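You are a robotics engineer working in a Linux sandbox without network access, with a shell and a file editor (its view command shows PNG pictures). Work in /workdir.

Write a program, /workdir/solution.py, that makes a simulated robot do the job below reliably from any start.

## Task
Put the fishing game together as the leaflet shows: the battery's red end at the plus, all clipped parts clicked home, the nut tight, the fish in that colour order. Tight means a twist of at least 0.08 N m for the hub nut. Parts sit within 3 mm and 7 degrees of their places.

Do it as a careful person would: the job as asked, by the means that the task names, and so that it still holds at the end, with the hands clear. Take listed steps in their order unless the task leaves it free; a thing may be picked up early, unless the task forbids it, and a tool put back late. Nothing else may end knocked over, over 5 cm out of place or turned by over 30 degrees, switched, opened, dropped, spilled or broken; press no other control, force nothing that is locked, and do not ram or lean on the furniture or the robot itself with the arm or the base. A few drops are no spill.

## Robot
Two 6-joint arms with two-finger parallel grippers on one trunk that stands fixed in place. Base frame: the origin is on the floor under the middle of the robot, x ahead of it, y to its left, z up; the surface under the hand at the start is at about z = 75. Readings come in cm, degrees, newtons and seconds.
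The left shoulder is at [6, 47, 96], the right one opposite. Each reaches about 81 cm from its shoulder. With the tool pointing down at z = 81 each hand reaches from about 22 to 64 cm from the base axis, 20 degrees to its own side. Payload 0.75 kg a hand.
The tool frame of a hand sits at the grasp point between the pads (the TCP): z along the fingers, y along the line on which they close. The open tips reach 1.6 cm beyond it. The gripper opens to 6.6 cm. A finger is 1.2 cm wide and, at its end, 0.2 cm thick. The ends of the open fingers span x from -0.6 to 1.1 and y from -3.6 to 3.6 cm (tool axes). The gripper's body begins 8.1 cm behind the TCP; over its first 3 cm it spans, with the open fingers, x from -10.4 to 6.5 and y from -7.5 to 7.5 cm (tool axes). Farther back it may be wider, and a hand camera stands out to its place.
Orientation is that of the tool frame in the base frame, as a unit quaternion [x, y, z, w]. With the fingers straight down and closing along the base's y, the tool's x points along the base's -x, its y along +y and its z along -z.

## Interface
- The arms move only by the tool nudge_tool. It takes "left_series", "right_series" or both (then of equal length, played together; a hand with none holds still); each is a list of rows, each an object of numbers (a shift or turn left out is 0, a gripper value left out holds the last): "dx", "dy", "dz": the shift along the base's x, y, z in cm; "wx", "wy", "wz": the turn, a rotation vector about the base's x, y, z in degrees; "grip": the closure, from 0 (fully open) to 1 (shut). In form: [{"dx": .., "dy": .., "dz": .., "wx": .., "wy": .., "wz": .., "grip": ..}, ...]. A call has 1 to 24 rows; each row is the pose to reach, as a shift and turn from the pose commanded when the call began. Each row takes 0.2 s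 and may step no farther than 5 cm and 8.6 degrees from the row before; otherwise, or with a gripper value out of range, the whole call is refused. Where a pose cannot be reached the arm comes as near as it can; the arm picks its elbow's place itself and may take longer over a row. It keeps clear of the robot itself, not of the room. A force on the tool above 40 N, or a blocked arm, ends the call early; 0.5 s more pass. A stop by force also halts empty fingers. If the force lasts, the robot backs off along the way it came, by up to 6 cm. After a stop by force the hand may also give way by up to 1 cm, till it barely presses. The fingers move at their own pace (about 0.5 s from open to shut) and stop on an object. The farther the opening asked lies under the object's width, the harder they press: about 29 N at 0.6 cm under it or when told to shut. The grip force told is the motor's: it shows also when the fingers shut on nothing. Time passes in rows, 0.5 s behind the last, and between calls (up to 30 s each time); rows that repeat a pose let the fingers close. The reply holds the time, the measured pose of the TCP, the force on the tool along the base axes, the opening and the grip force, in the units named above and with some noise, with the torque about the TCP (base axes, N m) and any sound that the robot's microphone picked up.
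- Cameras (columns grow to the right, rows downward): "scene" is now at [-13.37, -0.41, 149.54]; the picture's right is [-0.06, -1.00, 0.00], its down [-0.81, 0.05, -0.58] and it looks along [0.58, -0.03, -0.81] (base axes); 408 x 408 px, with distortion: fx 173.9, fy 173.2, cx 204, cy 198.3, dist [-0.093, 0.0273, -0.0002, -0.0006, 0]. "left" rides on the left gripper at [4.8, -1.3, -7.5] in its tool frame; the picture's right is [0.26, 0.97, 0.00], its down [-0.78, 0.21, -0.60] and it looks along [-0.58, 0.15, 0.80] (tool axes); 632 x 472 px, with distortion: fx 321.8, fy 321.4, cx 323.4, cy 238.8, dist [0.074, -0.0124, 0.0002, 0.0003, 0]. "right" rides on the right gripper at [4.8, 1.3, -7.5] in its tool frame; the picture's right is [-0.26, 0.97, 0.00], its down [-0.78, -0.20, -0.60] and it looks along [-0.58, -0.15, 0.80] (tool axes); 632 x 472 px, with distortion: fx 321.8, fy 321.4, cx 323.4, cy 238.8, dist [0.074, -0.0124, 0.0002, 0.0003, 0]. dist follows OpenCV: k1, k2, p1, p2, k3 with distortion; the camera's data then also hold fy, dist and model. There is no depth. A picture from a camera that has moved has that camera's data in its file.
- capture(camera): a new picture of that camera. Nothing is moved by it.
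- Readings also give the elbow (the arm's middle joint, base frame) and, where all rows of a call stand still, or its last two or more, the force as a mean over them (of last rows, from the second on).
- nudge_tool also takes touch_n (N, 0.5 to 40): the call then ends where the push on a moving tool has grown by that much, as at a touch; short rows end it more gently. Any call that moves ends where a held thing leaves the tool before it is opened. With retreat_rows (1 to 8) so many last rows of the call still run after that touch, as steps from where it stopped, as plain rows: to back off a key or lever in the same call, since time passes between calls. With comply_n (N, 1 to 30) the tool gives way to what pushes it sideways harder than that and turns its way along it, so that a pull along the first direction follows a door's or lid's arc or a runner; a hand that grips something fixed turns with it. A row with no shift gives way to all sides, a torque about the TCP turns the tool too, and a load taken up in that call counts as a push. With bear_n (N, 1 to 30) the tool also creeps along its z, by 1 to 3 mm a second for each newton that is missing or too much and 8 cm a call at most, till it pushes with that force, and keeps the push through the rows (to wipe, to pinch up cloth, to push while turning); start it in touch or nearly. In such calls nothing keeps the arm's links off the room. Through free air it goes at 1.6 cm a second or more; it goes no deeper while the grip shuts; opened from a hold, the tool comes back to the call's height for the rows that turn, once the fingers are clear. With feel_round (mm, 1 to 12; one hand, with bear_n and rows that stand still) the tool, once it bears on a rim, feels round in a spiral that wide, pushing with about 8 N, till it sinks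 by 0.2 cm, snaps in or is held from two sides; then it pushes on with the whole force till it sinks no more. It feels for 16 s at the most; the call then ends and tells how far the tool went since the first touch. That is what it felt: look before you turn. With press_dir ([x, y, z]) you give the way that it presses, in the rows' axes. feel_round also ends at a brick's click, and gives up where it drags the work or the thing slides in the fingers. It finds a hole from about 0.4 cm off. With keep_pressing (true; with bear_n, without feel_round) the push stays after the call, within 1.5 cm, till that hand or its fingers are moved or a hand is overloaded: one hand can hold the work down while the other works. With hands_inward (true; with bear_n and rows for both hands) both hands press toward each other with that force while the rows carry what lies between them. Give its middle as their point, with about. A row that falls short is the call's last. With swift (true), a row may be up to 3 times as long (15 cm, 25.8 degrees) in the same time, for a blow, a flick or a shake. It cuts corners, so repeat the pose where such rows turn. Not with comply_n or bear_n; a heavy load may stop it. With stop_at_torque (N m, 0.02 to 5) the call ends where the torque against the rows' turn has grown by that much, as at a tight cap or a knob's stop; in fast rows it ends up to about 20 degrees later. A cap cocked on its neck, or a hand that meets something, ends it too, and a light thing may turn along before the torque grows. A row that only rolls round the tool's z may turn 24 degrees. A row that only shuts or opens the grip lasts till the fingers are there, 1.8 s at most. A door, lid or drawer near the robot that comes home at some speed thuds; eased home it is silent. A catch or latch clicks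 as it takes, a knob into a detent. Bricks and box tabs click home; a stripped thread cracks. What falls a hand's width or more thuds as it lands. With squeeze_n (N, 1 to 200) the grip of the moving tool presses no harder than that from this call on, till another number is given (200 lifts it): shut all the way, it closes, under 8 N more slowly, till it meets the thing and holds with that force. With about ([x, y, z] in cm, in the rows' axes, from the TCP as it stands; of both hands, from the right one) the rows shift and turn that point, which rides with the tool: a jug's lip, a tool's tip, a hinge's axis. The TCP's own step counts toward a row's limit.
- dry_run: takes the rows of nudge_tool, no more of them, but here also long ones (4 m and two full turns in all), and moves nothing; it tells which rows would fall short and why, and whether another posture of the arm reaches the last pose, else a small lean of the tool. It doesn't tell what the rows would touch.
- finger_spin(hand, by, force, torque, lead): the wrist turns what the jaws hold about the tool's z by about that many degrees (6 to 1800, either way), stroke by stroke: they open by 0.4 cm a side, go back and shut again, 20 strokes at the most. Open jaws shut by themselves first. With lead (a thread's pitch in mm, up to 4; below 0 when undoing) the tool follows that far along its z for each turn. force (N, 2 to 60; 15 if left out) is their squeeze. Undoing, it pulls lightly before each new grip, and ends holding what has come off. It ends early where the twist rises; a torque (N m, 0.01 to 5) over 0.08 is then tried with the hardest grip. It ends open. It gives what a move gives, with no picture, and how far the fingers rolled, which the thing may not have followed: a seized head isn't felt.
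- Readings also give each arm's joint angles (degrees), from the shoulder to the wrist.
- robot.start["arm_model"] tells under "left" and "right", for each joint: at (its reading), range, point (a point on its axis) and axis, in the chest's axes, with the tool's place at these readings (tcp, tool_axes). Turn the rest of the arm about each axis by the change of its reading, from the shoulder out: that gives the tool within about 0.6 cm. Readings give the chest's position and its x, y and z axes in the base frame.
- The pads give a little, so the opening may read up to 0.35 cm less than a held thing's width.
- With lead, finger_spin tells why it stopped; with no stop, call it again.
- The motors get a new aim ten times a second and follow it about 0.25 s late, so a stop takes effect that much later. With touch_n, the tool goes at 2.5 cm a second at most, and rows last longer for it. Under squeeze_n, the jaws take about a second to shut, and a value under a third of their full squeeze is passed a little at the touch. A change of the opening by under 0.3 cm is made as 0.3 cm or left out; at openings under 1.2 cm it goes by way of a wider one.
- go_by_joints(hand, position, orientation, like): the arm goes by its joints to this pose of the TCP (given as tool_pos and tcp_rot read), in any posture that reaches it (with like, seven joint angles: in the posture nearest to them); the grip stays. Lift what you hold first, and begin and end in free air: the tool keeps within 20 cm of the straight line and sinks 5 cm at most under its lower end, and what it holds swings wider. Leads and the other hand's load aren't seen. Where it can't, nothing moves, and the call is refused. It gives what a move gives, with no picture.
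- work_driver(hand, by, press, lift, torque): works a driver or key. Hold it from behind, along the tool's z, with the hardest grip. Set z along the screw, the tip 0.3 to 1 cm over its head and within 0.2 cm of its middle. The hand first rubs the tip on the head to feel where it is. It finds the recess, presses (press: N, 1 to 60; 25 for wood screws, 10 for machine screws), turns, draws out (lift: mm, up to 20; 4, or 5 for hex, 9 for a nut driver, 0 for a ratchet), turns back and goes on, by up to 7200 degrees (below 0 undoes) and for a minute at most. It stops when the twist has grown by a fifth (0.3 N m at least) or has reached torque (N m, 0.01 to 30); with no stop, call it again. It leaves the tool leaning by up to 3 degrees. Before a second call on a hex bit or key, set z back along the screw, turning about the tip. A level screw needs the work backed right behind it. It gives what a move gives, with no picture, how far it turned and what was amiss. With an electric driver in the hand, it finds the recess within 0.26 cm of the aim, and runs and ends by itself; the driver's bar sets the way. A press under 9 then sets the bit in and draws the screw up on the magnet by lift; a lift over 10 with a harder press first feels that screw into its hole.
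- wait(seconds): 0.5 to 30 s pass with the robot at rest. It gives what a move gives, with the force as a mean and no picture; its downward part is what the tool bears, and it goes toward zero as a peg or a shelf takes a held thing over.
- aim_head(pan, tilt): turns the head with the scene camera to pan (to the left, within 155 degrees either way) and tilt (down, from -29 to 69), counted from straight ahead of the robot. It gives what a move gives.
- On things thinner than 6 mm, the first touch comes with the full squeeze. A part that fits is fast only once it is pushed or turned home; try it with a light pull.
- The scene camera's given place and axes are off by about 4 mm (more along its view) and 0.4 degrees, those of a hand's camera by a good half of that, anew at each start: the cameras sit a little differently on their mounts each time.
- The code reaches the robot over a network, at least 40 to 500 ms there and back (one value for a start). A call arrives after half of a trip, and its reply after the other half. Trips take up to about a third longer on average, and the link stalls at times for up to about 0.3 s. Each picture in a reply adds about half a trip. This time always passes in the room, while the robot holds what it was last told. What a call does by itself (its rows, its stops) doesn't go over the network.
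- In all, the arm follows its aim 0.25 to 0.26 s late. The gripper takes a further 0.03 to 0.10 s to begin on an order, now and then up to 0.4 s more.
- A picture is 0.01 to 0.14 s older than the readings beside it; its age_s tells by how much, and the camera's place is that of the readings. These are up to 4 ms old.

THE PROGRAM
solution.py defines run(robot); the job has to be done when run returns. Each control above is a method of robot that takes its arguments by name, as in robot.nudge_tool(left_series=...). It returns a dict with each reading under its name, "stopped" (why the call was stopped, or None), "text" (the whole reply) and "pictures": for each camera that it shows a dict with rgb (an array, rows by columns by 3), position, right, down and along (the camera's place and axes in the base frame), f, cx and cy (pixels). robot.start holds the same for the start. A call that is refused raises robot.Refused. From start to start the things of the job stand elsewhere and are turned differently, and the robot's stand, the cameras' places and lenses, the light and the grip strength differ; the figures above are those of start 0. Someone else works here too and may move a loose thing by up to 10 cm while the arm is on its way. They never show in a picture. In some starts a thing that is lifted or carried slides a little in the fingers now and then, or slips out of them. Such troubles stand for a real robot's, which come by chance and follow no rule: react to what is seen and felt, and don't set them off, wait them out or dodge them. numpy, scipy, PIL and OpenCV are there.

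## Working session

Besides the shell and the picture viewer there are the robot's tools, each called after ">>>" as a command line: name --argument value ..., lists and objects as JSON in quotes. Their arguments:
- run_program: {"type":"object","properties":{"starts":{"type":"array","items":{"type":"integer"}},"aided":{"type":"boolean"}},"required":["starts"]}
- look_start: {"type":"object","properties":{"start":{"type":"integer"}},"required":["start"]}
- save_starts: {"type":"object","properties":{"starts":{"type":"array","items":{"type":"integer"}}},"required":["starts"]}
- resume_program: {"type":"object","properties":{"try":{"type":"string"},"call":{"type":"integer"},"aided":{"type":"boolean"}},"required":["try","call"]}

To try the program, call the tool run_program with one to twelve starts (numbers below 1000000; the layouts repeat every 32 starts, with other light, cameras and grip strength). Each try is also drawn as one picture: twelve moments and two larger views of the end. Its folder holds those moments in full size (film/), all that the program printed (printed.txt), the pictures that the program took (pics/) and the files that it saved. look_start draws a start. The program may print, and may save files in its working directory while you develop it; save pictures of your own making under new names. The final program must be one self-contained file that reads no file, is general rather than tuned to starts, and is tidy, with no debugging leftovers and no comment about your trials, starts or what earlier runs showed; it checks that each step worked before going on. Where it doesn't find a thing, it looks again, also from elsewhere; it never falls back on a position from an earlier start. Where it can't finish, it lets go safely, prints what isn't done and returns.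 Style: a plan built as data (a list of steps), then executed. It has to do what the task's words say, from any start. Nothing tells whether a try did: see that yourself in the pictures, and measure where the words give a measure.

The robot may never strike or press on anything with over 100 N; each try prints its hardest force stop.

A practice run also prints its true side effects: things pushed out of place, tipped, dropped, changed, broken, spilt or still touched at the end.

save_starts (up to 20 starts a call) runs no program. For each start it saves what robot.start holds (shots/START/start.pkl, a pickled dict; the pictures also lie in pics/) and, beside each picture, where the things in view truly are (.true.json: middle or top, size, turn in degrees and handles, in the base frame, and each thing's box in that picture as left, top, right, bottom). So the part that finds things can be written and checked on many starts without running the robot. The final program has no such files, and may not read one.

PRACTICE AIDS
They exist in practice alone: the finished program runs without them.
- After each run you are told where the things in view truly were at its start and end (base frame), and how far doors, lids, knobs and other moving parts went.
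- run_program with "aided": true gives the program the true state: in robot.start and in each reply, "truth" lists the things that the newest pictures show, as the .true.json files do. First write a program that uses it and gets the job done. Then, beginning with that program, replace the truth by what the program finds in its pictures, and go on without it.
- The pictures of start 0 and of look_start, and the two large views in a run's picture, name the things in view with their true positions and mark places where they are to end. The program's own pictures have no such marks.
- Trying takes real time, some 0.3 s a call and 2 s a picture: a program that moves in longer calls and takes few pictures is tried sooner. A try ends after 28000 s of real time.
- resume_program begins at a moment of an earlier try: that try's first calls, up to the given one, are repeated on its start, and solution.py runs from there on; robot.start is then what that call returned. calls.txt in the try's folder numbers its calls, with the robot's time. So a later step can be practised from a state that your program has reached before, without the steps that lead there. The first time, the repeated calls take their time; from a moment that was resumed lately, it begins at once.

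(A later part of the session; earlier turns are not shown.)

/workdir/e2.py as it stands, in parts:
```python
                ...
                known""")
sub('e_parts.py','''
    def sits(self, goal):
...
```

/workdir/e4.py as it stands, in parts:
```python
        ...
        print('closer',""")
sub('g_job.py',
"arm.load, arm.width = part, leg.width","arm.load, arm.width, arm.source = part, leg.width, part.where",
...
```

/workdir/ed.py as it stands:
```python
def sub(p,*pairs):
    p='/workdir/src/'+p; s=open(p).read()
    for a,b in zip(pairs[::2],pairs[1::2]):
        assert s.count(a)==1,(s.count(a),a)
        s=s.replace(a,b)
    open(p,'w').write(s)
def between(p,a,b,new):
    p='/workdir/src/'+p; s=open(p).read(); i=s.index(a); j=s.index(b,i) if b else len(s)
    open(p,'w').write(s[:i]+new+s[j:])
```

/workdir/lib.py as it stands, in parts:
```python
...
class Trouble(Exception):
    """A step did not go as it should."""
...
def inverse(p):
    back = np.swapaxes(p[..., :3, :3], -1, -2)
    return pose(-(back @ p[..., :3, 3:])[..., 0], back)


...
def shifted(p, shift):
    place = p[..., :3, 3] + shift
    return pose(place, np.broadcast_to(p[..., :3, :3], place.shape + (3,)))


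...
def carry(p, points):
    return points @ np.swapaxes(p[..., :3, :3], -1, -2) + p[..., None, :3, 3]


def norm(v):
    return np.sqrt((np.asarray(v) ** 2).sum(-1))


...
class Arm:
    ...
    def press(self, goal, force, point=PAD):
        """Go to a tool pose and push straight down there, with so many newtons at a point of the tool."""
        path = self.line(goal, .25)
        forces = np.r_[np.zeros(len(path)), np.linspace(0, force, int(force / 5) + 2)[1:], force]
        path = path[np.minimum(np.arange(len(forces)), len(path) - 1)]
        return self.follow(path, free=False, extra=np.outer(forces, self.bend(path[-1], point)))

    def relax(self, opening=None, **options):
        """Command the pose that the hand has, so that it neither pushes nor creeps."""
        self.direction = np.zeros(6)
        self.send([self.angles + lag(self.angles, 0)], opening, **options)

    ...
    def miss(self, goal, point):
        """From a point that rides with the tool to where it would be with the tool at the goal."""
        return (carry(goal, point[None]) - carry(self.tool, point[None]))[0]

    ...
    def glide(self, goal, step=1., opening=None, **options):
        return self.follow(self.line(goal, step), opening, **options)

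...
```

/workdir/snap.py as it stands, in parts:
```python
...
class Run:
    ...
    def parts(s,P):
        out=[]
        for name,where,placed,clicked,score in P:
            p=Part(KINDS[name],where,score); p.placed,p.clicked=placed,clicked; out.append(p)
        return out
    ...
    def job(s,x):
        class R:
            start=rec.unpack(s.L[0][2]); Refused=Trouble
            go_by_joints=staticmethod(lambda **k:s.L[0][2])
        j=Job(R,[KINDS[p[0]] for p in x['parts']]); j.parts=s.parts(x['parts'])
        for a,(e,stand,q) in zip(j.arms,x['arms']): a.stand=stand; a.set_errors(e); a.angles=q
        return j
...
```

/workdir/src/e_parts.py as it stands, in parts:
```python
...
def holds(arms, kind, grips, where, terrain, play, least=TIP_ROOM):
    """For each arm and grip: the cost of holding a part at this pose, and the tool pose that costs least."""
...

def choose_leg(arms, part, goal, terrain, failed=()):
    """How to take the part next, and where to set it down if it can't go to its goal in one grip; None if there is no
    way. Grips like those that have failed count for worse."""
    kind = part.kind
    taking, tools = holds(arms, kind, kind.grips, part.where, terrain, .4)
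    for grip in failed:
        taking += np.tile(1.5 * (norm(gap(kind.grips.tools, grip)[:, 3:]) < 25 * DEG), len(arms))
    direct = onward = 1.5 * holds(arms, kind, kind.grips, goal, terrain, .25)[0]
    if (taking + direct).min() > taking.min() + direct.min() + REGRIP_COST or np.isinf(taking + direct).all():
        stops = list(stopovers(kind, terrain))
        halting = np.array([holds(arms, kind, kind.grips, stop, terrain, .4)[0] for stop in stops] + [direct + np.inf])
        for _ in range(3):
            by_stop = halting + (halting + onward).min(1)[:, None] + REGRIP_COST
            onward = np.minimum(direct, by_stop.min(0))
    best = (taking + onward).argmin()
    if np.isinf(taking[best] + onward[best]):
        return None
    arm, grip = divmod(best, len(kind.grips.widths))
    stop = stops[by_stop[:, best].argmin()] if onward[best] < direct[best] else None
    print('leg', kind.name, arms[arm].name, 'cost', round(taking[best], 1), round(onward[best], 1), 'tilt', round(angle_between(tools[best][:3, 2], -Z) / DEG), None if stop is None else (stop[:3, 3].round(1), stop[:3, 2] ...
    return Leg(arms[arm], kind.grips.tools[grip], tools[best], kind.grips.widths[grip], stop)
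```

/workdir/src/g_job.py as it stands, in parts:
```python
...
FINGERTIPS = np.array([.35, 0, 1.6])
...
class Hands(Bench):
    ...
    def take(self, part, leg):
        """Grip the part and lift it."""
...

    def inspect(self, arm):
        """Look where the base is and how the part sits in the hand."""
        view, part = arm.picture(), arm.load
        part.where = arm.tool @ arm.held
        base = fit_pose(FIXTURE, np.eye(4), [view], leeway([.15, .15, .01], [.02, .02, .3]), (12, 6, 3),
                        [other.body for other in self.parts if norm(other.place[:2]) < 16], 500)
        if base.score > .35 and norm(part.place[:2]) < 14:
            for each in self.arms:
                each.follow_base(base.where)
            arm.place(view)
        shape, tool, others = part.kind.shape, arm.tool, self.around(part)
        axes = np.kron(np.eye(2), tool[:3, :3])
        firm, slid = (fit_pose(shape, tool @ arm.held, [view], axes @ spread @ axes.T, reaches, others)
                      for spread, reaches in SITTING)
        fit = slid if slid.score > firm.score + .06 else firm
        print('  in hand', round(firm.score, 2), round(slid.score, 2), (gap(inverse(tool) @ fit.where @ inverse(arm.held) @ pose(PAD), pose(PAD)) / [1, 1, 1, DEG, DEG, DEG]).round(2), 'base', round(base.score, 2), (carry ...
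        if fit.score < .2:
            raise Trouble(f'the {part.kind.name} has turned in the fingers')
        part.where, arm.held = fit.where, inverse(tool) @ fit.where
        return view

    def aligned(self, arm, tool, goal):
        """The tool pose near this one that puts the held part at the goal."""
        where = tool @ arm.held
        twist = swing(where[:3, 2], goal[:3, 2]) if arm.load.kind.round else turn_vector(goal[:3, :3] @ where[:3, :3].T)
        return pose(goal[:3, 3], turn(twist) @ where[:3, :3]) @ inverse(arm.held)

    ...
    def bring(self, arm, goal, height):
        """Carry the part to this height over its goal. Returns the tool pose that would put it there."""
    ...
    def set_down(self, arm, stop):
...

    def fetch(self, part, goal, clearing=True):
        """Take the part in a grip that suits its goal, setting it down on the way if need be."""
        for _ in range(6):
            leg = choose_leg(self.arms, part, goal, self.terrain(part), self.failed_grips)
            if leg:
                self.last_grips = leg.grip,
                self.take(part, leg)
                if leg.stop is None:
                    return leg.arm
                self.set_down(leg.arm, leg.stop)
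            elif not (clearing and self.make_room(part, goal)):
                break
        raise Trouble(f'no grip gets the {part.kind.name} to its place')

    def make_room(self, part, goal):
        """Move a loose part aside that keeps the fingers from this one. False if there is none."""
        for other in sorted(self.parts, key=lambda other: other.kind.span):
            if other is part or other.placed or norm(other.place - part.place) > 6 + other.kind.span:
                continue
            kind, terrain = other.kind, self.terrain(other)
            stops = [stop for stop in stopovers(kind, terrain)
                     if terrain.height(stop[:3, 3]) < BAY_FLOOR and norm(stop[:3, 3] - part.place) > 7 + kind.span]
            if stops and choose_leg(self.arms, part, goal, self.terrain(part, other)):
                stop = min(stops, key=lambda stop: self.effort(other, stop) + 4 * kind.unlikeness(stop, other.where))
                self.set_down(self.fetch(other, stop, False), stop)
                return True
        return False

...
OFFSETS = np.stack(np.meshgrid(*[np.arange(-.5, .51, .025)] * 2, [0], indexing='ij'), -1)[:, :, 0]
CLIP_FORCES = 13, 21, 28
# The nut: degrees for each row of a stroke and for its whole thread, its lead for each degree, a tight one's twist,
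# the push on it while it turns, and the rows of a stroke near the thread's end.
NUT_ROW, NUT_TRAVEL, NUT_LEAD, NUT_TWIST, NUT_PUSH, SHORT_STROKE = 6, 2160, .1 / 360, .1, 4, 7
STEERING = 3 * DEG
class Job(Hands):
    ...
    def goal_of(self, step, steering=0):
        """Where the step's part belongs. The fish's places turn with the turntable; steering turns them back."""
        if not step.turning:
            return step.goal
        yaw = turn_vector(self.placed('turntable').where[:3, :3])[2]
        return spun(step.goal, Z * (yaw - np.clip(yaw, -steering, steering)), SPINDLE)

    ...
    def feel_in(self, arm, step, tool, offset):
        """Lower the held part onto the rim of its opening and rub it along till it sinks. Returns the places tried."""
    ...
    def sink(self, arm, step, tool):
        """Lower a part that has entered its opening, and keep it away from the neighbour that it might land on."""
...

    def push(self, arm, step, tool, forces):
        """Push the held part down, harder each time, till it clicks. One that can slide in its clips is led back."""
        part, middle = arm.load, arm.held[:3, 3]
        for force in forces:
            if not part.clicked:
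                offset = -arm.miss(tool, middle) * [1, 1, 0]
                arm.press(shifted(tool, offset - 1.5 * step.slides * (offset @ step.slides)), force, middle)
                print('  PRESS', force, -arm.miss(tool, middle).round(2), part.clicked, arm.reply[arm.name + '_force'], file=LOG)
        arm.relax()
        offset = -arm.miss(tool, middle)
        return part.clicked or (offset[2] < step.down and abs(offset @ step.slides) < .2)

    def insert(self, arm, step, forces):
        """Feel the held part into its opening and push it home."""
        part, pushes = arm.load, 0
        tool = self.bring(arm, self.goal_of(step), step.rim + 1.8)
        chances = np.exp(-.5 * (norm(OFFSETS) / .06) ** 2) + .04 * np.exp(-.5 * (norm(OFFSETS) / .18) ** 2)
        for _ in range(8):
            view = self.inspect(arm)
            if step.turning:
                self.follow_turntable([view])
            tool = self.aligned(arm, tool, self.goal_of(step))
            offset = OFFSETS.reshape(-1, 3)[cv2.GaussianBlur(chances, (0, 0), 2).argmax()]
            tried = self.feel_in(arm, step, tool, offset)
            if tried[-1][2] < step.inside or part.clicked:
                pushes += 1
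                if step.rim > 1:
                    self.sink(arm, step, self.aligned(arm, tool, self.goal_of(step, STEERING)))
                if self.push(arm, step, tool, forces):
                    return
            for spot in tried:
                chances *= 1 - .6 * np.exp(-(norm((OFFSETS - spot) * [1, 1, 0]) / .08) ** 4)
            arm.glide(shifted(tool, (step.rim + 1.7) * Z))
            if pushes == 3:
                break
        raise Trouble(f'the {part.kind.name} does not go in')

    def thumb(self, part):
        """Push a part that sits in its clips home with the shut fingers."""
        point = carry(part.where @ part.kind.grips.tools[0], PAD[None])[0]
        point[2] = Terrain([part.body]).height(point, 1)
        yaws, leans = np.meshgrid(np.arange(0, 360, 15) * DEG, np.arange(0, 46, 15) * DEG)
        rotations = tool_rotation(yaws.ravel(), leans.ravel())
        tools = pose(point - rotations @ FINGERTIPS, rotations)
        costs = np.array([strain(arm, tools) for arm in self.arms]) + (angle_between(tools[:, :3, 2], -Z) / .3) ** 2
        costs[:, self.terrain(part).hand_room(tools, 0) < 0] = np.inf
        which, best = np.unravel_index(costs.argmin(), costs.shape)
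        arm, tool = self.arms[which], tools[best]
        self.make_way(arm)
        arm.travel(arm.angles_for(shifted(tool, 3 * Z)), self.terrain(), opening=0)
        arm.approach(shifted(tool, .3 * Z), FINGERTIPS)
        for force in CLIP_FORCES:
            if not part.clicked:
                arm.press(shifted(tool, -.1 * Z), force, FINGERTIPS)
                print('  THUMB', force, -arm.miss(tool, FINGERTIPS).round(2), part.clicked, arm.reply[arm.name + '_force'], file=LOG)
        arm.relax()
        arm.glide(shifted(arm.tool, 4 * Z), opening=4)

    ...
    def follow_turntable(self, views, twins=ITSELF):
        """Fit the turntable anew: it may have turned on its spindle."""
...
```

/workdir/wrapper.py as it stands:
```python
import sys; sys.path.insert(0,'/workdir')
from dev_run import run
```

```bash
cd /workdir; python3 - <<'E'
from ed import *
between('g_job.py','    def fetch(self','    def make_room','''    def fetch(self, part, goal, clearing=True):
        """Take the part in a grip that suits its goal, setting it down on the way if need be. Where the fingers have
        no room, another part is moved aside, or else this one is gripped higher up."""
        for _ in range(6):
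            terrain = self.terrain(part)
            legs = (choose_leg(self.arms, part, goal, terrain, self.failed_grips, lift) for lift in (0, .3, .6))
            leg = next(legs)
            if not leg and clearing and self.make_room(part, goal):
                continue
            leg = leg or next(filter(None, legs), None)
            if not leg:
                break
            self.last_grips = leg.grip,
            self.take(part, leg)
            if leg.stop is None:
                return leg.arm
            self.set_down(leg.arm, leg.stop)
        raise Trouble(f'no grip gets the {part.kind.name} to its place')

''')
sub('e_parts.py','def choose_leg(arms, part, goal, terrain, failed=()):','def choose_leg(arms, part, goal, terrain, failed=(), lift=0):',
'way. Grips like those that have failed count for worse."""','way. Grips like those that have failed count for worse. lift: how much higher than usual to grip it."""',
'holds(arms, kind, kind.grips, part.where, terrain, .4)','holds(arms, kind, kind.grips, shifted(part.where, lift * Z), terrain, .4)')
sub('g_job.py','''    def inspect(self, arm):
        """Look where the base is and how the part sits in the hand."""''','''    def inspect(self, arm, margin=.06):
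        """Look where the base is and how the part sits in the hand; it has slid if that fits better by the margin."""''',
'fit = slid if slid.score > firm.score + .06 else firm','fit = slid if slid.score > firm.score + margin or firm.score < .25 else firm')
between('g_job.py','    def push(self','    def thumb','''    def push(self, arm, step, tool, forces):
        """Push the held part down, harder each time, till it clicks. One that can slide in its clips is led back."""
        part, middle = arm.load, arm.held[:3, 3]
        for force in forces:
            offset = -arm.miss(tool, middle) * [1, 1, 0]
            along = step.slides * (offset @ step.slides)
            if not part.clicked and norm(offset - along) < ASTRAY:
                arm.press(shifted(tool, offset - 1.5 * along), force, middle)
                print('  PRESS', force, -arm.miss(tool, middle).round(2), part.clicked, arm.reply[arm.name + '_force'], file=LOG)
        arm.relax()
        offset = -arm.miss(tool, middle)
        return part.clicked or (offset[2] < step.down and norm(offset[:2]) < ASTRAY and abs(offset @ step.slides) < .2)

    def insert(self, arm, step, forces):
        """Feel the held part into its opening and push it home. Now and then its seat in the hand is judged afresh."""
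        part, gripped, pushes = arm.load, arm.held, 0
        tool = self.bring(arm, self.goal_of(step), step.rim + 1.8)
        chances = np.exp(-.5 * (norm(OFFSETS) / .06) ** 2) + .04 * np.exp(-.5 * (norm(OFFSETS) / .18) ** 2)
        for attempt in range(8):
            arm.held, margin = (gripped, .16) if attempt % 3 == 2 else (arm.held, .06)
            view = self.inspect(arm, margin)
            if step.turning:
                self.follow_turntable([view])
            tool = self.aligned(arm, tool, self.goal_of(step))
            offset = OFFSETS.reshape(-1, 3)[cv2.GaussianBlur(chances, (0, 0), 2).argmax()]
            tried = self.feel_in(arm, step, tool, offset)
            if tried[-1][2] < step.inside or part.clicked:
                pushes += 1
                if step.rim > 1:
                    self.sink(arm, step, self.aligned(arm, tool, self.goal_of(step, STEERING)))
                if self.push(arm, step, tool, forces):
                    return
            for spot in tried:
                chances *= 1 - .6 * np.exp(-(norm((OFFSETS - spot) * [1, 1, 0]) / .08) ** 4)
            arm.glide(shifted(tool, (step.rim + 1.7) * Z))
            if pushes == 3:
                break
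        raise Trouble(f'the {part.kind.name} does not go in')

''')
sub('g_job.py','''CLIP_FORCES = 13, 21, 28
''','''CLIP_FORCES = 13, 21, 28
# A part that is this far from its place is not in its opening, and is not pushed.
ASTRAY = .6
''','''            if not part.clicked:
                arm.press(shifted(tool, -.1 * Z), force, FINGERTIPS)''','''            if not part.clicked and -arm.miss(tool, FINGERTIPS)[2] < ASTRAY:
                arm.press(shifted(tool, -.1 * Z), force, FINGERTIPS)''')
E
python3 build.py; grep -n "fetch\|choose_leg" wrapper.py dev.py rec.py | head; grep -h "SINK" runs/03[3-6]_*/log.txt | sed 's/\[/ /g; s/\]/ /g' | awk '{l=sqrt($2*$2+$3*$3); if (l>.3) print}' | head -20
```

```text
(no output)
```

```bash
cd /workdir; python3 - <<'E'
import re,glob,numpy as np
rows=[]
for f in sorted(glob.glob('runs/03[3-6]_*/log.txt')):
    k=None
    for l in open(f):
        if l.startswith('====='): k=l.split()[1]
        if l.strip().startswith('TAP'):
            t=[list(map(float,m.split())) for m in re.findall(r'\(([-\d. ]+)\)',l)][-1]; rim=float(l.split('rim')[1].split()[0])
            ins={.1:.5,.33:.29,.9:.68,4.05:3.83,.6:.38,1.2:.98}[rim]
            if t[2]<ins and np.hypot(*t[:2])>.3: print(f[5:-8],k,t)
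E
cat > t55.py <<'E'
from snap import *
R=Run('036_start99'); X_=[x for x in R.S if x['tag']=='fetch'][-1]; job=R.job(X_); part=job.parts[X_['part']]; print(part.kind.name,part.where.round(2))
for lift in (0,.3,.6):
    leg=choose_leg(job.arms,part,PLAN[1].goal,job.terrain(part),(),lift); print(lift,leg and (carry(inverse(part.where)@leg.tool,PAD[None]).round(2),leg.width))
E
python3 t55.py; cat wrapper.py; grep -n "def fetch\|'fetch'" *.py | head
```

```text
033_start3 white [-0.32, -0.1, 0.0]
033_start50 red [-0.36, 0.01, 0.11]
035_start80 cog [-0.42, -0.09, 0.45]
035_start80 white [-0.35, 0.06, -0.04]
036_start103 motor [-0.56, -0.05, 0.27]
036_start103 yellow [-0.34, -0.03, -0.01]
036_start115 white [-0.31, 0.03, -0.01]
036_start99 motor [-0.68, -0.04, -0.11]
motor [[ 1.    0.04 -0.03 -0.97]
 [-0.04  1.   -0.   -7.13]
 [ 0.03  0.    1.    3.71]
 [ 0.    0.    0.    1.  ]]
0 None
leg motor right cost 1.9 3.9 tilt 2 None
0.3 (array([[0.01, 0.9 , 0.2 ]]), np.float64(2.2))
leg motor right cost 0.1 0.2 tilt 10 None
0.6 (array([[0.02, 0.5 , 0.3 ]]), np.float64(2.2))
import sys; sys.path.insert(0,'/workdir')
from dev_run import run
dev_run.py:43:    def fetch(self,part,goal,*a):
dev_run.py:44:        snap('fetch',part=self.parts.index(part),goal=goal,parts=ps(self.parts),arms=[(a.errors,a.stand,a.angles) for a in self.arms]); return O['fetch'](self,part,goal,*a)
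e2.py:8:between('g_job.py','    def fetch(self','    def unload(','''    def fetch(self, part, goal, clearing=True):
ex.py:66:def fetch(b,p,goal,height):
final.py:1544:    def fetch(self, part, goal, clearing=True):
ih.py:7:        if x['tag']=='fetch': job=R.job(x)
lib.py:1555:    def fetch(self, part, goal, clearing=True):
t33.py:3:x=[x for x in r.of('fetch') if x['parts'][x['part']][0]=='housing'][0]; j=r.job(x); part=j.parts[x['part']]
t34.py:2:R=Run('032_start5'); x=R.of('fetch')[-1]; j=R.job(x); part=j.parts[x['part']]; kind=part.kind; T=j.terrain(part)
t36.py:4:    for x in R.of('fetch'):
```

```bash
cd /workdir; cat t24.py | head -40; time python3 t24.py 2>&1 | tail -40 | cut -c1-220
```

```text
from tools import *
WANT=[KINDS[s.part] for s in PLAN if s.action is not Job.tighten]
verbose='-v' in sys.argv
for s in [int(a) for a in sys.argv[1:] if a[0]!='-'] or SURVEYS:
    b,T,_=survey(s); T=[t for t in T if t['name'] in TRUE]
    lib.DEBUG=None
    t0=time.process_time(); F=pick(sightings(WANT,b.views,*TABLE_TOP,b.fixed,[]),WANT,[],.15); out=[]
    for p in F:
        C=[t for t in T if TRUE[t['name']]==p.kind.name]
        if not C: out.append(f'{p.kind.name}: no truth {p.where[:3,3].round(1)}'); continue
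        t=min(C,key=lambda t:norm(t['p']-p.where[:3,3])); d=norm(t['p']-p.where[:3,3]); tilt=angle_between(p.where[:3,2],Z)/DEG; dt=abs(tilt-t['tilt']) if p.kind.name not in('rod','battery') else abs(tilt-90)
        if d>.22 or dt>5: out.append(f"{p.kind.name} d{d:.2f} tilt {tilt:.0f}/{t['tilt']} {p.where[:3,3].round(1)}")
    miss=list(WANT)
    for p in F: miss.remove(p.kind)
    print(s,f'{time.process_time()-t0:.1f}s','missing',[k.name for k in miss],out,'low',[(p.kind.name,round(float(p.score),2)) for p in F if p.score<.42])
import resource; print(resource.getrusage(0).ru_maxrss/1e3,'MB')
1 18.5s missing [] ['nut d0.23 tilt 157/36 [-16.5  14.2   1.3]'] low [('nut', 0.25)]
2 25.5s missing [] [] low [('red fish', 0.36), ('motor', 0.36)]
4 15.9s missing [] ['nut d4.67 tilt 96/38 [-15.9  11.2   2.7]'] low [('nut', 0.34)]
5 24.6s missing [] ['cog d0.57 tilt 22/58 [-2.8 36.4  1.8]'] low [('cog', 0.36), ('red fish', 0.35)]
7 14.6s missing [] [] low []
8 21.6s missing [] ['cog d0.33 tilt 162/0 [-5.3 36.7  0.8]'] low [('battery', 0.4), ('cog', 0.31)]
10 13.0s missing [] ['rod d3.60 tilt 90/0 [-13.6 -25.    2.5]'] low []
13 39.2s missing [] ['rod d3.54 tilt 90/0 [-13.5 -25.    2.7]', 'cog d0.21 tilt 160/0 [-4.9 39.8  0.5]'] low [('yellow fish', 0.41), ('cog', 0.36), ('motor', 0.36)]
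15 14.9s missing [] ['rod d3.60 tilt 90/0 [-13.6 -25.    2.5]'] low []
16 25.2s missing [] ['rod d3.63 tilt 90/0 [-13.6 -25.    2.5]', 'nut d1.02 tilt 62/61 [-16.1  20.5   2.2]'] low [('nut', 0.37)]
18 31.0s missing [] ['yellow fish d0.88 tilt 167/78 [ 22.8 -30.1   1.9]'] low [('yellow fish', 0.25)]
20 18.5s missing [] [] low []
288.432 MB
real	4m29.856s
user	4m24.599s
sys	0m1.267s
```

```bash
cd /workdir; sed 's/^verbose=.*/lib.TINGED=lib.PAINTS/' t24.py > t24b.py; (python3 t24b.py 1 2 4 5 7 8 > v/a.txt 2>&1 & python3 t24b.py 10 13 15 16 18 20 > v/b.txt 2>&1; wait); cat v/a.txt v/b.txt | cut -c1-220
```

```text
1 18.5s missing [] ['nut d0.36 tilt 154/36 [-16.5  14.2   1.4]'] low [('nut', 0.26)]
2 25.3s missing [] [] low [('red fish', 0.36), ('motor', 0.35)]
4 15.4s missing [] ['rod d0.23 tilt 91/0 [-10.  -25.    2.3]', 'nut d4.67 tilt 96/38 [-15.9  11.2   2.7]'] low [('nut', 0.34)]
5 23.3s missing [] ['cog d0.57 tilt 22/58 [-2.8 36.4  1.8]'] low [('cog', 0.36), ('red fish', 0.35)]
7 14.1s missing [] [] low []
8 20.5s missing [] ['cog d0.33 tilt 162/0 [-5.3 36.7  0.8]'] low [('battery', 0.4), ('cog', 0.31)]
283.128 MB
10 13.1s missing [] ['rod d3.61 tilt 90/0 [-13.6 -25.    2.5]'] low []
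13 39.1s missing [] ['rod d3.54 tilt 90/0 [-13.5 -25.    2.7]', 'cog d0.21 tilt 160/0 [-4.9 39.8  0.5]'] low [('yellow fish', 0.41), ('cog', 0.36), ('motor', 0.36)]
15 13.7s missing [] ['rod d3.60 tilt 90/0 [-13.6 -25.    2.5]'] low []
16 24.0s missing [] ['rod d3.63 tilt 90/0 [-13.6 -25.    2.5]', 'nut d1.01 tilt 62/61 [-16.1  20.6   2.2]'] low [('nut', 0.37)]
18 30.6s missing [] ['yellow fish d0.88 tilt 167/78 [ 22.8 -30.1   1.9]'] low [('yellow fish', 0.25)]
20 17.1s missing [] [] low []
281.632 MB
```

```bash
cd /workdir
cp wrapper.py solution.py
```

```text
(no output)
```

>>> run_program --starts '[130,131,132,135,136,149,141,144,129,146]' --aided true

```text
start 130: the program ran to its end; ended at 1571 s after 831 calls; force stops 0; side effects: none; picture: runs/037_start130/film.png
truly, at the start (base frame, cm): pond turntable middle [55.3, 20.5, 77.8], turned -90.0 degrees; red fish middle [57.9, -29.6, 78.1], turned -90.0 degrees; yellow fish middle [53.5, -24.0, 78.1], turned -90.0 degrees; white fish middle [62.3, -29.6, 78.1], turned -90.0 degrees; red fish middle [53.5, -35.2, 78.1], turned -90.0 degrees; yellow fish middle [57.9, -35.2, 78.1], turned -90.0 degrees; white fish middle [53.5, -29.6, 78.1], turned -90.0 degrees; red fish middle [68.0, -24.3, 76.2], turned -98.0 degrees; yellow fish middle [68.2, -38.8, 76.7], turned -179.0 degrees; white fish middle [57.9, -24.0, 78.1], turned -90.0 degrees; game battery middle [41.3, 20.0, 77.6], turned -90.0 degrees; geared motor middle [38.0, -16.5, 77.5], turned 65.0 degrees; drive cog middle [40.2, 35.7, 75.6], turned 23.0 degrees; motor housing middle [47.5, -34.0, 77.4], turned -90.0 degrees; hub nut middle [43.3, 13.4, 77.1], turned -150.0 degrees; fishing rod middle [41.3,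 -30.0, 77.5], turned -90.0 degrees
truly, at the end (base frame, cm): pond turntable middle [51.3, -1.2, 80.0], turned -90.0 degrees; red fish middle [51.4, -7.1, 80.6], turned -112.0 degrees; yellow fish middle [53.4, 4.5, 80.6], turned 173.0 degrees; white fish middle [47.4, -5.8, 80.6], turned 153.0 degrees; red fish middle [56.5, 1.9, 80.6], turned 154.0 degrees; yellow fish middle [55.3, -5.9, 80.6], turned -158.0 degrees; white fish middle [49.2, 4.4, 80.6], turned 178.0 degrees; red fish middle [46.1, 1.7, 80.6], turned -61.0 degrees; yellow fish middle [45.5, -2.3, 80.6], turned 144.0 degrees; white fish middle [57.3, -2.1, 80.6], turned -20.0 degrees; drive cog middle [51.3, -10.4, 79.4], turned -135.0 degrees; motor housing middle [51.3, -13.8, 79.4], turned -90.0 degrees; hub nut middle [51.3, -1.2, 82.1], turned -83.0 degrees; fishing rod middle [60.5, -6.0, 79.6], turned -90.0 degrees; fishing rod middle [42.1, -6.0, 79.6], turned -90.0 degrees
The fishing game is put together.

start 131: the program ran to its end; ended at 1146 s after 729 calls; force stops 0; side effects: none; picture: runs/037_start131/film.png
truly, at the start (base frame, cm): pond turntable middle [60.3, 15.5, 77.8], turned -90.0 degrees; red fish middle [62.9, -34.6, 78.1], turned -90.0 degrees; yellow fish middle [53.2, -26.9, 78.1], turned -23.0 degrees; white fish middle [67.3, -34.6, 78.1], turned -90.0 degrees; red fish middle [58.5, -40.2, 78.1], turned -90.0 degrees; yellow fish middle [62.9, -40.2, 78.1], turned -90.0 degrees; white fish middle [58.5, -34.6, 78.1], turned -90.0 degrees; red fish middle [67.3, -29.0, 78.1], turned -90.0 degrees; yellow fish middle [68.9, -43.1, 78.1], turned 29.0 degrees; white fish middle [62.9, -29.0, 78.1], turned -90.0 degrees; game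 battery middle [46.3, 15.0, 77.6], turned -90.0 degrees; geared motor middle [42.3, -22.6, 77.5], turned -155.0 degrees; drive cog middle [45.0, 24.6, 77.0], turned -6.0 degrees; motor housing middle [52.5, -39.0, 77.4], turned -90.0 degrees; hub nut middle [42.5, 5.8, 77.1], turned -139.0 degrees; fishing rod middle [46.3, -35.0, 77.5], turned -90.0 degrees
truly, at the end (base frame, cm): pond turntable middle [56.3, -6.2, 80.0], turned -91.0 degrees; red fish middle [61.6, -3.3, 80.6], turned -139.0 degrees; yellow fish middle [60.2, -10.9, 80.6], turned 104.0 degrees; white fish middle [52.4, -10.7, 80.6], turned -45.0 degrees; red fish middle [56.2, -12.2, 80.6], turned -95.0 degrees; yellow fish middle [58.5, -0.5, 80.6], turned -131.0 degrees; white fish middle [62.3, -7.3, 80.6], turned 32.0 degrees; red fish middle [51.2, -3.1, 80.6], turned -113.0 degrees; yellow fish middle [50.3, -7.2, 80.6], turned 52.0 degrees; white fish middle [54.3, -0.5, 80.6], turned -145.0 degrees; game battery middle [56.3, -21.0, 78.0], turned -90.0 degrees; geared motor middle [56.3, -16.8, 78.4], turned -90.0 degrees; drive cog middle [56.3, -15.3, 79.4], turned 88.0 degrees; motor housing middle [56.3, -18.8, 79.4], turned -90.0 degrees; hub nut middle [56.3, -6.2, 82.1], turned -175.0 degrees; fishing rod middle [65.5, -11.0, 79.6], turned -90.0 degrees
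truly, parts that move: rear wheels turns from 0 (shut) to 360 (open) degrees: 0 at the start, 0 to 0 on the way, 0 at the end
The fishing game is put together.

start 132: the program ran to its end; ended at 1537 s after 801 calls; force stops 0; side effects: none; picture: runs/037_start132/film.png
truly, at the start (base frame, cm): pond turntable middle [55.3, 25.5, 77.8], turned -90.0 degrees; red fish middle [57.9, -24.6, 78.1], turned -90.0 degrees; yellow fish middle [53.5, -19.0, 78.1], turned -90.0 degrees; white fish middle [62.3, -24.6, 78.1], turned -90.0 degrees; red fish middle [53.5, -30.2, 78.1], turned -90.0 degrees; yellow fish middle [57.8, -33.9, 78.1], turned -121.0 degrees; white fish middle [53.5, -24.6, 78.1], turned -90.0 degrees; red fish middle [62.3, -19.0, 78.1], turned -90.0 degrees; yellow fish middle [68.2, -33.6, 76.7], turned 110.0 degrees; white fish middle [57.9, -19.0, 78.1], turned -90.0 degrees; game battery middle [41.3, 25.0, 77.6], turned -90.0 degrees; geared motor middle [47.2, -20.1, 77.5], turned 6.0 degrees; motor housing middle [47.5, -29.0, 77.4], turned -90.0 degrees; hub nut middle [35.0, 15.6, 76.1], turned -150.0 degrees; fishing rod middle [41.3, -25.0, 77.5], turned -90.0 degrees; fishing rod middle [37.7, -25.0, 77.5], turned -90.0 degrees
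truly, at the end (base frame, cm): pond turntable middle [51.3, 3.7, 80.0], turned -90.0 degrees; red fish middle [51.4, -2.3, 80.6], turned -160.0 degrees; yellow fish middle [53.5, 9.4, 80.6], turned -161.0 degrees; white fish middle [47.4, -0.9, 80.6], turned -96.0 degrees; red fish middle [56.6, 6.7, 80.6], turned 80.0 degrees; yellow fish middle [55.2, -0.8, 80.6], turned -148.0 degrees; white fish middle [57.2, 2.6, 80.6], turned -141.0 degrees; red fish middle [46.2, 6.7, 80.6], turned -136.0 degrees; yellow fish middle [45.5, 2.7, 80.6], turned 112.0 degrees; white fish middle [49.3, 9.3, 80.6], turned -87.0 degrees; geared motor middle [51.3, -6.9, 78.4], turned -90.0 degrees; drive cog middle [51.3, -5.4, 79.4], turned 8.0 degrees; motor housing middle [51.3, -8.8, 79.4], turned -90.0 degrees; hub nut middle [51.3, 3.7, 82.1], turned 22.0 degrees; fishing rod middle [42.1, -1.0, 79.6], turned -90.0 degrees; fishing rod middle [60.5, -1.1, 79.6], turned -90.0 degrees
the left arm stopped in row 1 (left hand): the held thing left the tool; the commanded pose is now the measured one; trying again
The fishing game is put together.

start 135: the program ran to its end; ended at 1370 s after 791 calls; force stops 0; side effects: none; picture: runs/037_start135/film.png
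truly, at the start (base frame, cm): pond turntable middle [55.3, 25.5, 77.8], turned -90.0 degrees; red fish middle [57.9, -24.6, 78.1], turned -90.0 degrees; yellow fish middle [53.0, -16.5, 78.1], turned 70.0 degrees; white fish middle [62.3, -24.6, 78.1], turned -90.0 degrees; red fish middle [53.5, -30.2, 78.1], turned -90.0 degrees; yellow fish middle [57.9, -30.2, 78.1], turned -90.0 degrees; white fish middle [46.0, -20.6, 78.1], turned -170.0 degrees; red fish middle [62.3, -19.0, 78.1], turned -90.0 degrees; yellow fish middle [67.8, -31.1, 76.2], turned -83.0 degrees; white fish middle [57.5, -16.4, 78.1], turned -5.0 degrees; game battery middle [41.3, 25.0, 77.6], turned -90.0 degrees; geared motor middle [49.7, -37.8, 77.0], turned 104.0 degrees; drive cog middle [40.5, 38.8, 75.6], turned -154.0 degrees; motor housing middle [47.5, -29.0, 77.4], turned -90.0 degrees; hub nut middle [38.6, 21.0, 77.1], turned -179.0 degrees; fishing rod middle [41.3, -25.0, 77.5], turned -90.0 degrees
truly, at the end (base frame, cm): pond turntable middle [51.3, 3.8, 80.0], turned -91.0 degrees; red fish middle [51.3, -2.1, 80.6], turned -83.0 degrees; yellow fish middle [55.2, -0.8, 80.6], turned -12.0 degrees; white fish middle [47.3, -0.7, 80.6], turned -99.0 degrees; red fish middle [56.6, 6.7, 80.6], turned 60.0 degrees; yellow fish middle [53.5, 9.5, 80.6], turned -59.0 degrees; white fish middle [57.3, 2.7, 80.6], turned 82.0 degrees; red fish middle [46.3, 7.0, 80.6], turned -135.0 degrees; yellow fish middle [45.5, 2.9, 80.6], turned -171.0 degrees; white fish middle [49.5, 9.5, 80.6], turned 41.0 degrees; geared motor middle [51.3, -6.8, 78.4], turned -90.0 degrees; drive cog middle [51.3, -5.3, 79.4], turned -121.0 degrees; motor housing middle [51.3, -8.8, 79.4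], turned -90.0 degrees; hub nut middle [51.3, 3.8, 82.1], turned -160.0 degrees; fishing rod middle [42.1, -1.0, 79.6], turned -90.0 degrees; fishing rod middle [60.5, -1.0, 79.6], turned -90.0 degrees
The fishing game is put together.

start 136: the program ran to its end; ended at 1491 s after 785 calls; force stops 0; side effects: none; picture: runs/037_start136/film.png
truly, at the start (base frame, cm): pond turntable middle [55.3, 30.5, 77.8], turned -90.0 degrees; red fish middle [57.9, -19.6, 78.1], turned -90.0 degrees; yellow fish middle [53.5, -14.0, 78.1], turned -90.0 degrees; white fish middle [62.3, -19.6, 78.1], turned -90.0 degrees; red fish middle [48.9, -24.5, 78.1], turned 156.0 degrees; yellow fish middle [57.9, -25.2, 78.1], turned -90.0 degrees; white fish middle [53.5, -19.6, 78.1], turned -90.0 degrees; red fish middle [62.3, -14.0, 78.1], turned -90.0 degrees; yellow fish middle [66.1, -27.6, 76.7], turned 0.0 degrees; white fish middle [57.9, -14.0, 78.1], turned -90.0 degrees; game battery middle [41.3, 30.0, 77.6], turned -90.0 degrees; geared motor middle [37.8, -3.4, 77.5], turned -98.0 degrees; motor housing middle [52.8, -32.3, 76.7], turned -165.0 degrees; hub nut middle [36.6, 21.2, 77.1], turned 27.0 degrees; fishing rod middle [41.3, -20.0, 77.5], turned -90.0 degrees; fishing rod middle [37.7, -20.0, 77.5], turned -90.0 degrees
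truly, at the end (base frame, cm): pond turntable middle [51.3, 8.9, 80.0], turned -91.0 degrees; red fish middle [56.6, 11.8, 80.6], turned 68.0 degrees; yellow fish middle [53.5, 14.4, 80.6], turned -46.0 degrees; white fish middle [49.3, 14.6, 80.6], turned -29.0 degrees; red fish middle [51.3, 2.8, 80.6], turned 134.0 degrees; yellow fish middle [55.1, 4.2, 80.6], turned 166.0 degrees; white fish middle [57.3, 7.8, 80.6], turned 132.0 degrees; red fish middle [46.2, 11.9, 80.6], turned -138.0 degrees; yellow fish middle [45.4, 8.0, 80.6], turned 56.0 degrees; white fish middle [47.4, 4.3, 80.6], turned -138.0 degrees; geared motor middle [51.3, -1.8, 78.4], turned -91.0 degrees; drive cog middle [51.3, -0.3, 79.4], turned -135.0 degrees; motor housing middle [51.3, -3.7, 79.4], turned -90.0 degrees; hub nut middle [51.3, 8.8, 82.1], turned -176.0 degrees; fishing rod middle [42.1, 4.0, 79.6], turned -90.0 degrees; fishing rod middle [60.5, 4.1, 79.6], turned -90.0 degrees
truly, parts that move: rear wheels turns from 0 (shut) to 360 (open) degrees: 0 at the start, 0 to 0 on the way, 0 at the end
The fishing game is put together.

start 149: the program ran to its end; ended at 1265 s after 771 calls; force stops 1, the hardest at 40 N; side effects: none; picture: runs/037_start149/film.png
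truly, at the start (base frame, cm): pond turntable middle [50.3, 25.5, 77.8], turned -90.0 degrees; red fish middle [52.9, -24.6, 78.1], turned -90.0 degrees; yellow fish middle [46.4, -16.8, 78.1], turned 152.0 degrees; white fish middle [57.3, -24.6, 78.1], turned -90.0 degrees; red fish middle [48.5, -30.2, 78.1], turned -90.0 degrees; yellow fish middle [52.9, -30.2, 78.1], turned -90.0 degrees; white fish middle [48.5, -24.6, 78.1], turned -90.0 degrees; red fish middle [57.3, -19.0, 78.1], turned -90.0 degrees; yellow fish middle [63.8, -33.0, 76.7], turned 60.0 degrees; white fish middle [52.9, -19.0, 78.1], turned -90.0 degrees; game battery middle [36.3, 25.0, 77.6], turned -90.0 degrees; geared motor middle [33.0, -12.3, 77.5], turned 79.0 degrees; drive cog middle [31.9, 31.9, 77.0], turned -142.0 degrees; motor housing middle [42.5, -29.0, 77.4], turned -90.0 degrees; hub nut middle [32.4, 17.5, 77.1], turned 123.0 degrees; fishing rod middle [36.3, -25.0, 77.5], turned -90.0 degrees
truly, at the end (base frame, cm): pond turntable middle [46.3, 3.8, 80.0], turned -91.0 degrees; red fish middle [46.2, -2.2, 80.6], turned -67.0 degrees; yellow fish middle [50.1, -0.7, 80.6], turned -96.0 degrees; white fish middle [52.1, 2.7, 80.6], turned -139.0 degrees; red fish middle [51.6, 6.7, 80.6], turned 78.0 degrees; yellow fish middle [48.4, 9.4, 80.6], turned -40.0 degrees; white fish middle [42.4, -0.7, 80.6], turned -130.0 degrees; red fish middle [41.1, 6.9, 80.6], turned -66.0 degrees; yellow fish middle [40.4, 2.9, 80.6], turned 83.0 degrees; white fish middle [44.3, 9.5, 80.6], turned -120.0 degrees; geared motor middle [46.3, -6.8, 78.4], turned -91.0 degrees; drive cog middle [46.4, -5.3, 79.4], turned -75.0 degrees; motor housing middle [46.3, -8.8, 79.4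], turned -90.0 degrees; hub nut middle [46.3, 3.8, 82.1], turned 172.0 degrees; fishing rod middle [55.5, -1.0, 79.6], turned -90.0 degrees; fishing rod middle [37.1, -1.0, 79.6], turned -90.0 degrees
the right arm stopped in row 9 (right hand): the force on the tool passed its limit at 40 N (the readings are from after the stop); the commanded pose is now the measured one; trying again
The fishing game is put together.

start 141: the program ran to its end; ended at 1469 s after 774 calls; force stops 0; side effects: none; picture: runs/037_start141/film.png
truly, at the start (base frame, cm): pond turntable middle [47.3, 44.6, 77.8], turned -1.0 degrees; red fish middle [47.9, -14.6, 78.1], turned -90.0 degrees; yellow fish middle [43.5, -9.0, 78.1], turned -90.0 degrees; white fish middle [54.9, -14.2, 78.1], turned -130.0 degrees; red fish middle [43.5, -20.2, 78.1], turned -90.0 degrees; yellow fish middle [47.9, -20.2, 78.1], turned -90.0 degrees; white fish middle [43.5, -14.6, 78.1], turned -90.0 degrees; red fish middle [52.3, -9.0, 78.1], turned -90.0 degrees; yellow fish middle [57.7, -24.3, 76.7], turned -80.0 degrees; white fish middle [47.9, -9.0, 78.1], turned -90.0 degrees; game battery middle [31.3, 35.0, 77.6], turned -90.0 degrees; geared motor middle [33.5, -27.5, 76.1], turned -17.0 degrees; drive cog middle [36.6, 49.8, 75.6], turned -74.0 degrees; motor housing middle [37.5, -19.0, 77.4], turned -90.0 degrees; hub nut middle [32.4, 27.1, 77.1], turned 60.0 degrees; fishing rod middle [31.3, -15.0, 77.5], turned -90.0 degrees
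truly, at the end (base frame, cm): pond turntable middle [41.3, 13.7, 80.0], turned -11.0 degrees; red fish middle [41.3, 7.8, 80.6], turned 44.0 degrees; yellow fish middle [43.4, 19.4, 80.6], turned -132.0 degrees; white fish middle [37.4, 9.1, 80.6], turned -180.0 degrees; red fish middle [46.4, 16.7, 80.6], turned 153.0 degrees; yellow fish middle [35.4, 12.8, 80.6], turned 71.0 degrees; white fish middle [47.2, 12.5, 80.6], turned 169.0 degrees; red fish middle [36.2, 16.8, 80.6], turned -103.0 degrees; yellow fish middle [45.1, 9.0, 80.6], turned -136.0 degrees; white fish middle [39.2, 19.4, 80.6], turned 159.0 degrees; drive cog middle [41.3, 4.6, 79.4], turned -1.0 degrees; motor housing middle [41.3, 1.2, 79.4], turned -90.0 degrees; hub nut middle [41.3, 13.8, 82.1], turned 74.0 degrees; fishing rod middle [32.1, 9.0, 79.6], turned -90.0 degrees; fishing rod middle [50.5, 8.9, 79.6], turned -90.0 degrees
The fishing game is put together.

start 144: the program ran to its end; ended at 1257 s after 710 calls; force stops 0; side effects: none; picture: runs/037_start144/film.png
truly, at the start (base frame, cm): pond turntable middle [50.3, 25.5, 77.8], turned -90.0 degrees; red fish middle [52.9, -24.6, 78.1], turned -90.0 degrees; yellow fish middle [48.5, -19.0, 78.1], turned -90.0 degrees; white fish middle [57.3, -24.6, 78.1], turned -90.0 degrees; red fish middle [48.5, -30.2, 78.1], turned -90.0 degrees; yellow fish middle [52.5, -32.8, 78.1], turned -98.0 degrees; white fish middle [48.5, -24.6, 78.1], turned -90.0 degrees; red fish middle [57.3, -19.0, 78.1], turned -90.0 degrees; yellow fish middle [59.7, -32.7, 78.1], turned 136.0 degrees; white fish middle [52.9, -19.0, 78.1], turned -90.0 degrees; game battery middle [36.3, 25.0, 77.6], turned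 -90.0 degrees; geared motor middle [32.6, 6.3, 77.5], turned 88.0 degrees; drive cog middle [33.8, 28.8, 77.0], turned 162.0 degrees; motor housing middle [44.0, -37.0, 76.9], turned -6.0 degrees; hub nut middle [30.1, 20.9, 76.3], turned 87.0 degrees; fishing rod middle [36.3, -25.0, 77.5], turned -90.0 degrees
truly, at the end (base frame, cm): pond turntable middle [46.3, 3.8, 80.0], turned -90.0 degrees; red fish middle [51.5, 6.7, 80.6], turned -86.0 degrees; yellow fish middle [48.4, 9.4, 80.6], turned 75.0 degrees; white fish middle [42.4, -0.8, 80.6], turned -99.0 degrees; red fish middle [46.3, -2.1, 80.6], turned -27.0 degrees; yellow fish middle [40.4, 2.9, 80.6], turned 84.0 degrees; white fish middle [52.3, 2.8, 80.6], turned -113.0 degrees; red fish middle [41.1, 6.9, 80.6], turned -149.0 degrees; yellow fish middle [50.3, -0.7, 80.6], turned 145.0 degrees; white fish middle [44.2, 9.5, 80.6], turned -102.0 degrees; geared motor middle [46.3, -6.8, 78.4], turned -90.0 degrees; drive cog middle [46.3, -5.3, 79.4], turned 173.0 degrees; motor housing middle [46.3, -8.7, 79.4], turned -90.0 degrees; hub nut middle [46.3, 3.8, 82.1], turned -68.0 degrees; fishing rod middle [55.5, -1.0, 79.6], turned -90.0 degrees; fishing rod middle [37.1, -0.9, 79.6], turned -90.0 degrees
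The fishing game is put together.

start 129: the program ran to its end; ended at 1580 s after 719 calls; force stops 0; side effects: none; picture: runs/037_start129/film.png
truly, at the start (base frame, cm): pond turntable middle [45.3, 35.5, 77.8], turned -90.0 degrees; red fish middle [47.9, -14.6, 78.1], turned -90.0 degrees; yellow fish middle [43.5, -9.0, 78.1], turned -90.0 degrees; white fish middle [52.3, -14.6, 78.1], turned -90.0 degrees; red fish middle [43.3, -23.4, 78.1], turned -83.0 degrees; yellow fish middle [47.9, -20.2, 78.1], turned -90.0 degrees; white fish middle [43.5, -14.6, 78.1], turned -90.0 degrees; red fish middle [52.3, -9.0, 78.1], turned -90.0 degrees; yellow fish middle [52.5, -22.8, 78.1], turned -172.0 degrees; white fish middle [47.9, -9.0, 78.1], turned -90.0 degrees; game battery middle [31.3, 35.0, 77.6], turned -90.0 degrees; geared motor middle [37.7, -9.0, 77.7], turned -90.0 degrees; drive cog middle [30.2, 38.9, 77.0], turned 46.0 degrees; motor housing middle [37.5, -19.0, 77.4], turned -90.0 degrees; hub nut middle [24.9, 24.3, 76.1], turned 73.0 degrees; fishing rod middle [31.3, -15.0, 77.5], turned -90.0 degrees
truly, at the end (base frame, cm): pond turntable middle [41.3, 13.8, 80.0], turned -90.0 degrees; red fish middle [41.3, 7.7, 80.6], turned -176.0 degrees; yellow fish middle [43.2, 19.4, 80.6], turned -130.0 degrees; white fish middle [39.3, 19.4, 80.6], turned 143.0 degrees; red fish middle [46.4, 16.8, 80.6], turned 138.0 degrees; yellow fish middle [35.4, 12.7, 80.6], turned -164.0 degrees; white fish middle [47.2, 12.8, 80.6], turned 97.0 degrees; red fish middle [36.0, 16.7, 80.6], turned -178.0 degrees; yellow fish middle [45.1, 9.2, 80.6], turned -73.0 degrees; white fish middle [37.5, 9.2, 80.6],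 turned -179.0 degrees; drive cog middle [41.2, 4.6, 79.4], turned -122.0 degrees; motor housing middle [41.3, 1.2, 79.4], turned -90.0 degrees; hub nut middle [41.3, 13.8, 82.1], turned -103.0 degrees; fishing rod middle [50.5, 9.0, 79.6], turned -90.0 degrees; fishing rod middle [32.1, 9.0, 79.6], turned -90.0 degrees
the motor has not clicked home; trying again
The fishing game is put together.

start 146: the program ran to its end; ended at 1308 s after 686 calls; force stops 0; side effects: none; picture: runs/037_start146/film.png
truly, at the start (base frame, cm): pond turntable middle [40.3, 30.5, 77.8], turned -90.0 degrees; red fish middle [42.9, -19.6, 78.1], turned -90.0 degrees; yellow fish middle [38.5, -14.0, 78.1], turned -90.0 degrees; white fish middle [47.3, -19.6, 78.1], turned -90.0 degrees; red fish middle [38.5, -25.2, 78.1], turned -90.0 degrees; yellow fish middle [42.9, -25.2, 78.1], turned -90.0 degrees; white fish middle [38.5, -19.6, 78.1], turned -90.0 degrees; red fish middle [47.3, -14.0, 78.1], turned -90.0 degrees; yellow fish middle [59.7, -25.1, 76.2], turned -85.0 degrees; white fish middle [42.9, -14.0, 78.1], turned -90.0 degrees; game battery middle [26.3, 30.0, 77.6], turned -90.0 degrees; geared motor middle [31.3, -15.1, 77.5], turned -106.0 degrees; drive cog middle [29.3, 35.1, 77.0], turned -11.0 degrees; motor housing middle [32.5, -24.0, 77.4], turned -90.0 degrees; hub nut middle [22.4, 16.4, 77.1], turned 105.0 degrees; fishing rod middle [26.3, -20.0, 77.5], turned -90.0 degrees
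truly, at the end (base frame, cm): pond turntable middle [36.3, 8.8, 80.0], turned -91.0 degrees; red fish middle [36.2, 2.9, 80.6], turned 96.0 degrees; yellow fish middle [40.1, 4.2, 80.6], turned 40.0 degrees; white fish middle [34.4, 14.6, 80.6], turned -153.0 degrees; red fish middle [31.2, 12.0, 80.6], turned -132.0 degrees; yellow fish middle [38.4, 14.4, 80.6], turned -80.0 degrees; white fish middle [42.2, 7.8, 80.6], turned -173.0 degrees; red fish middle [41.6, 11.8, 80.6], turned 16.0 degrees; yellow fish middle [30.5, 7.9, 80.6], turned 132.0 degrees; white fish middle [32.4, 4.3, 80.6], turned -112.0 degrees; drive cog middle [36.3, -0.4, 79.4], turned -114.0 degrees; motor housing middle [36.3, -3.8, 79.4], turned -90.0 degrees; hub nut middle [36.3, 8.8, 82.1], turned -76.0 degrees; fishing rod middle [45.5, 3.9, 79.6], turned -90.0 degrees; fishing rod middle [27.1, 4.0, 79.6], turned -90.0 degrees
the housing is not where it should be; trying again
The fishing game is put together.
```

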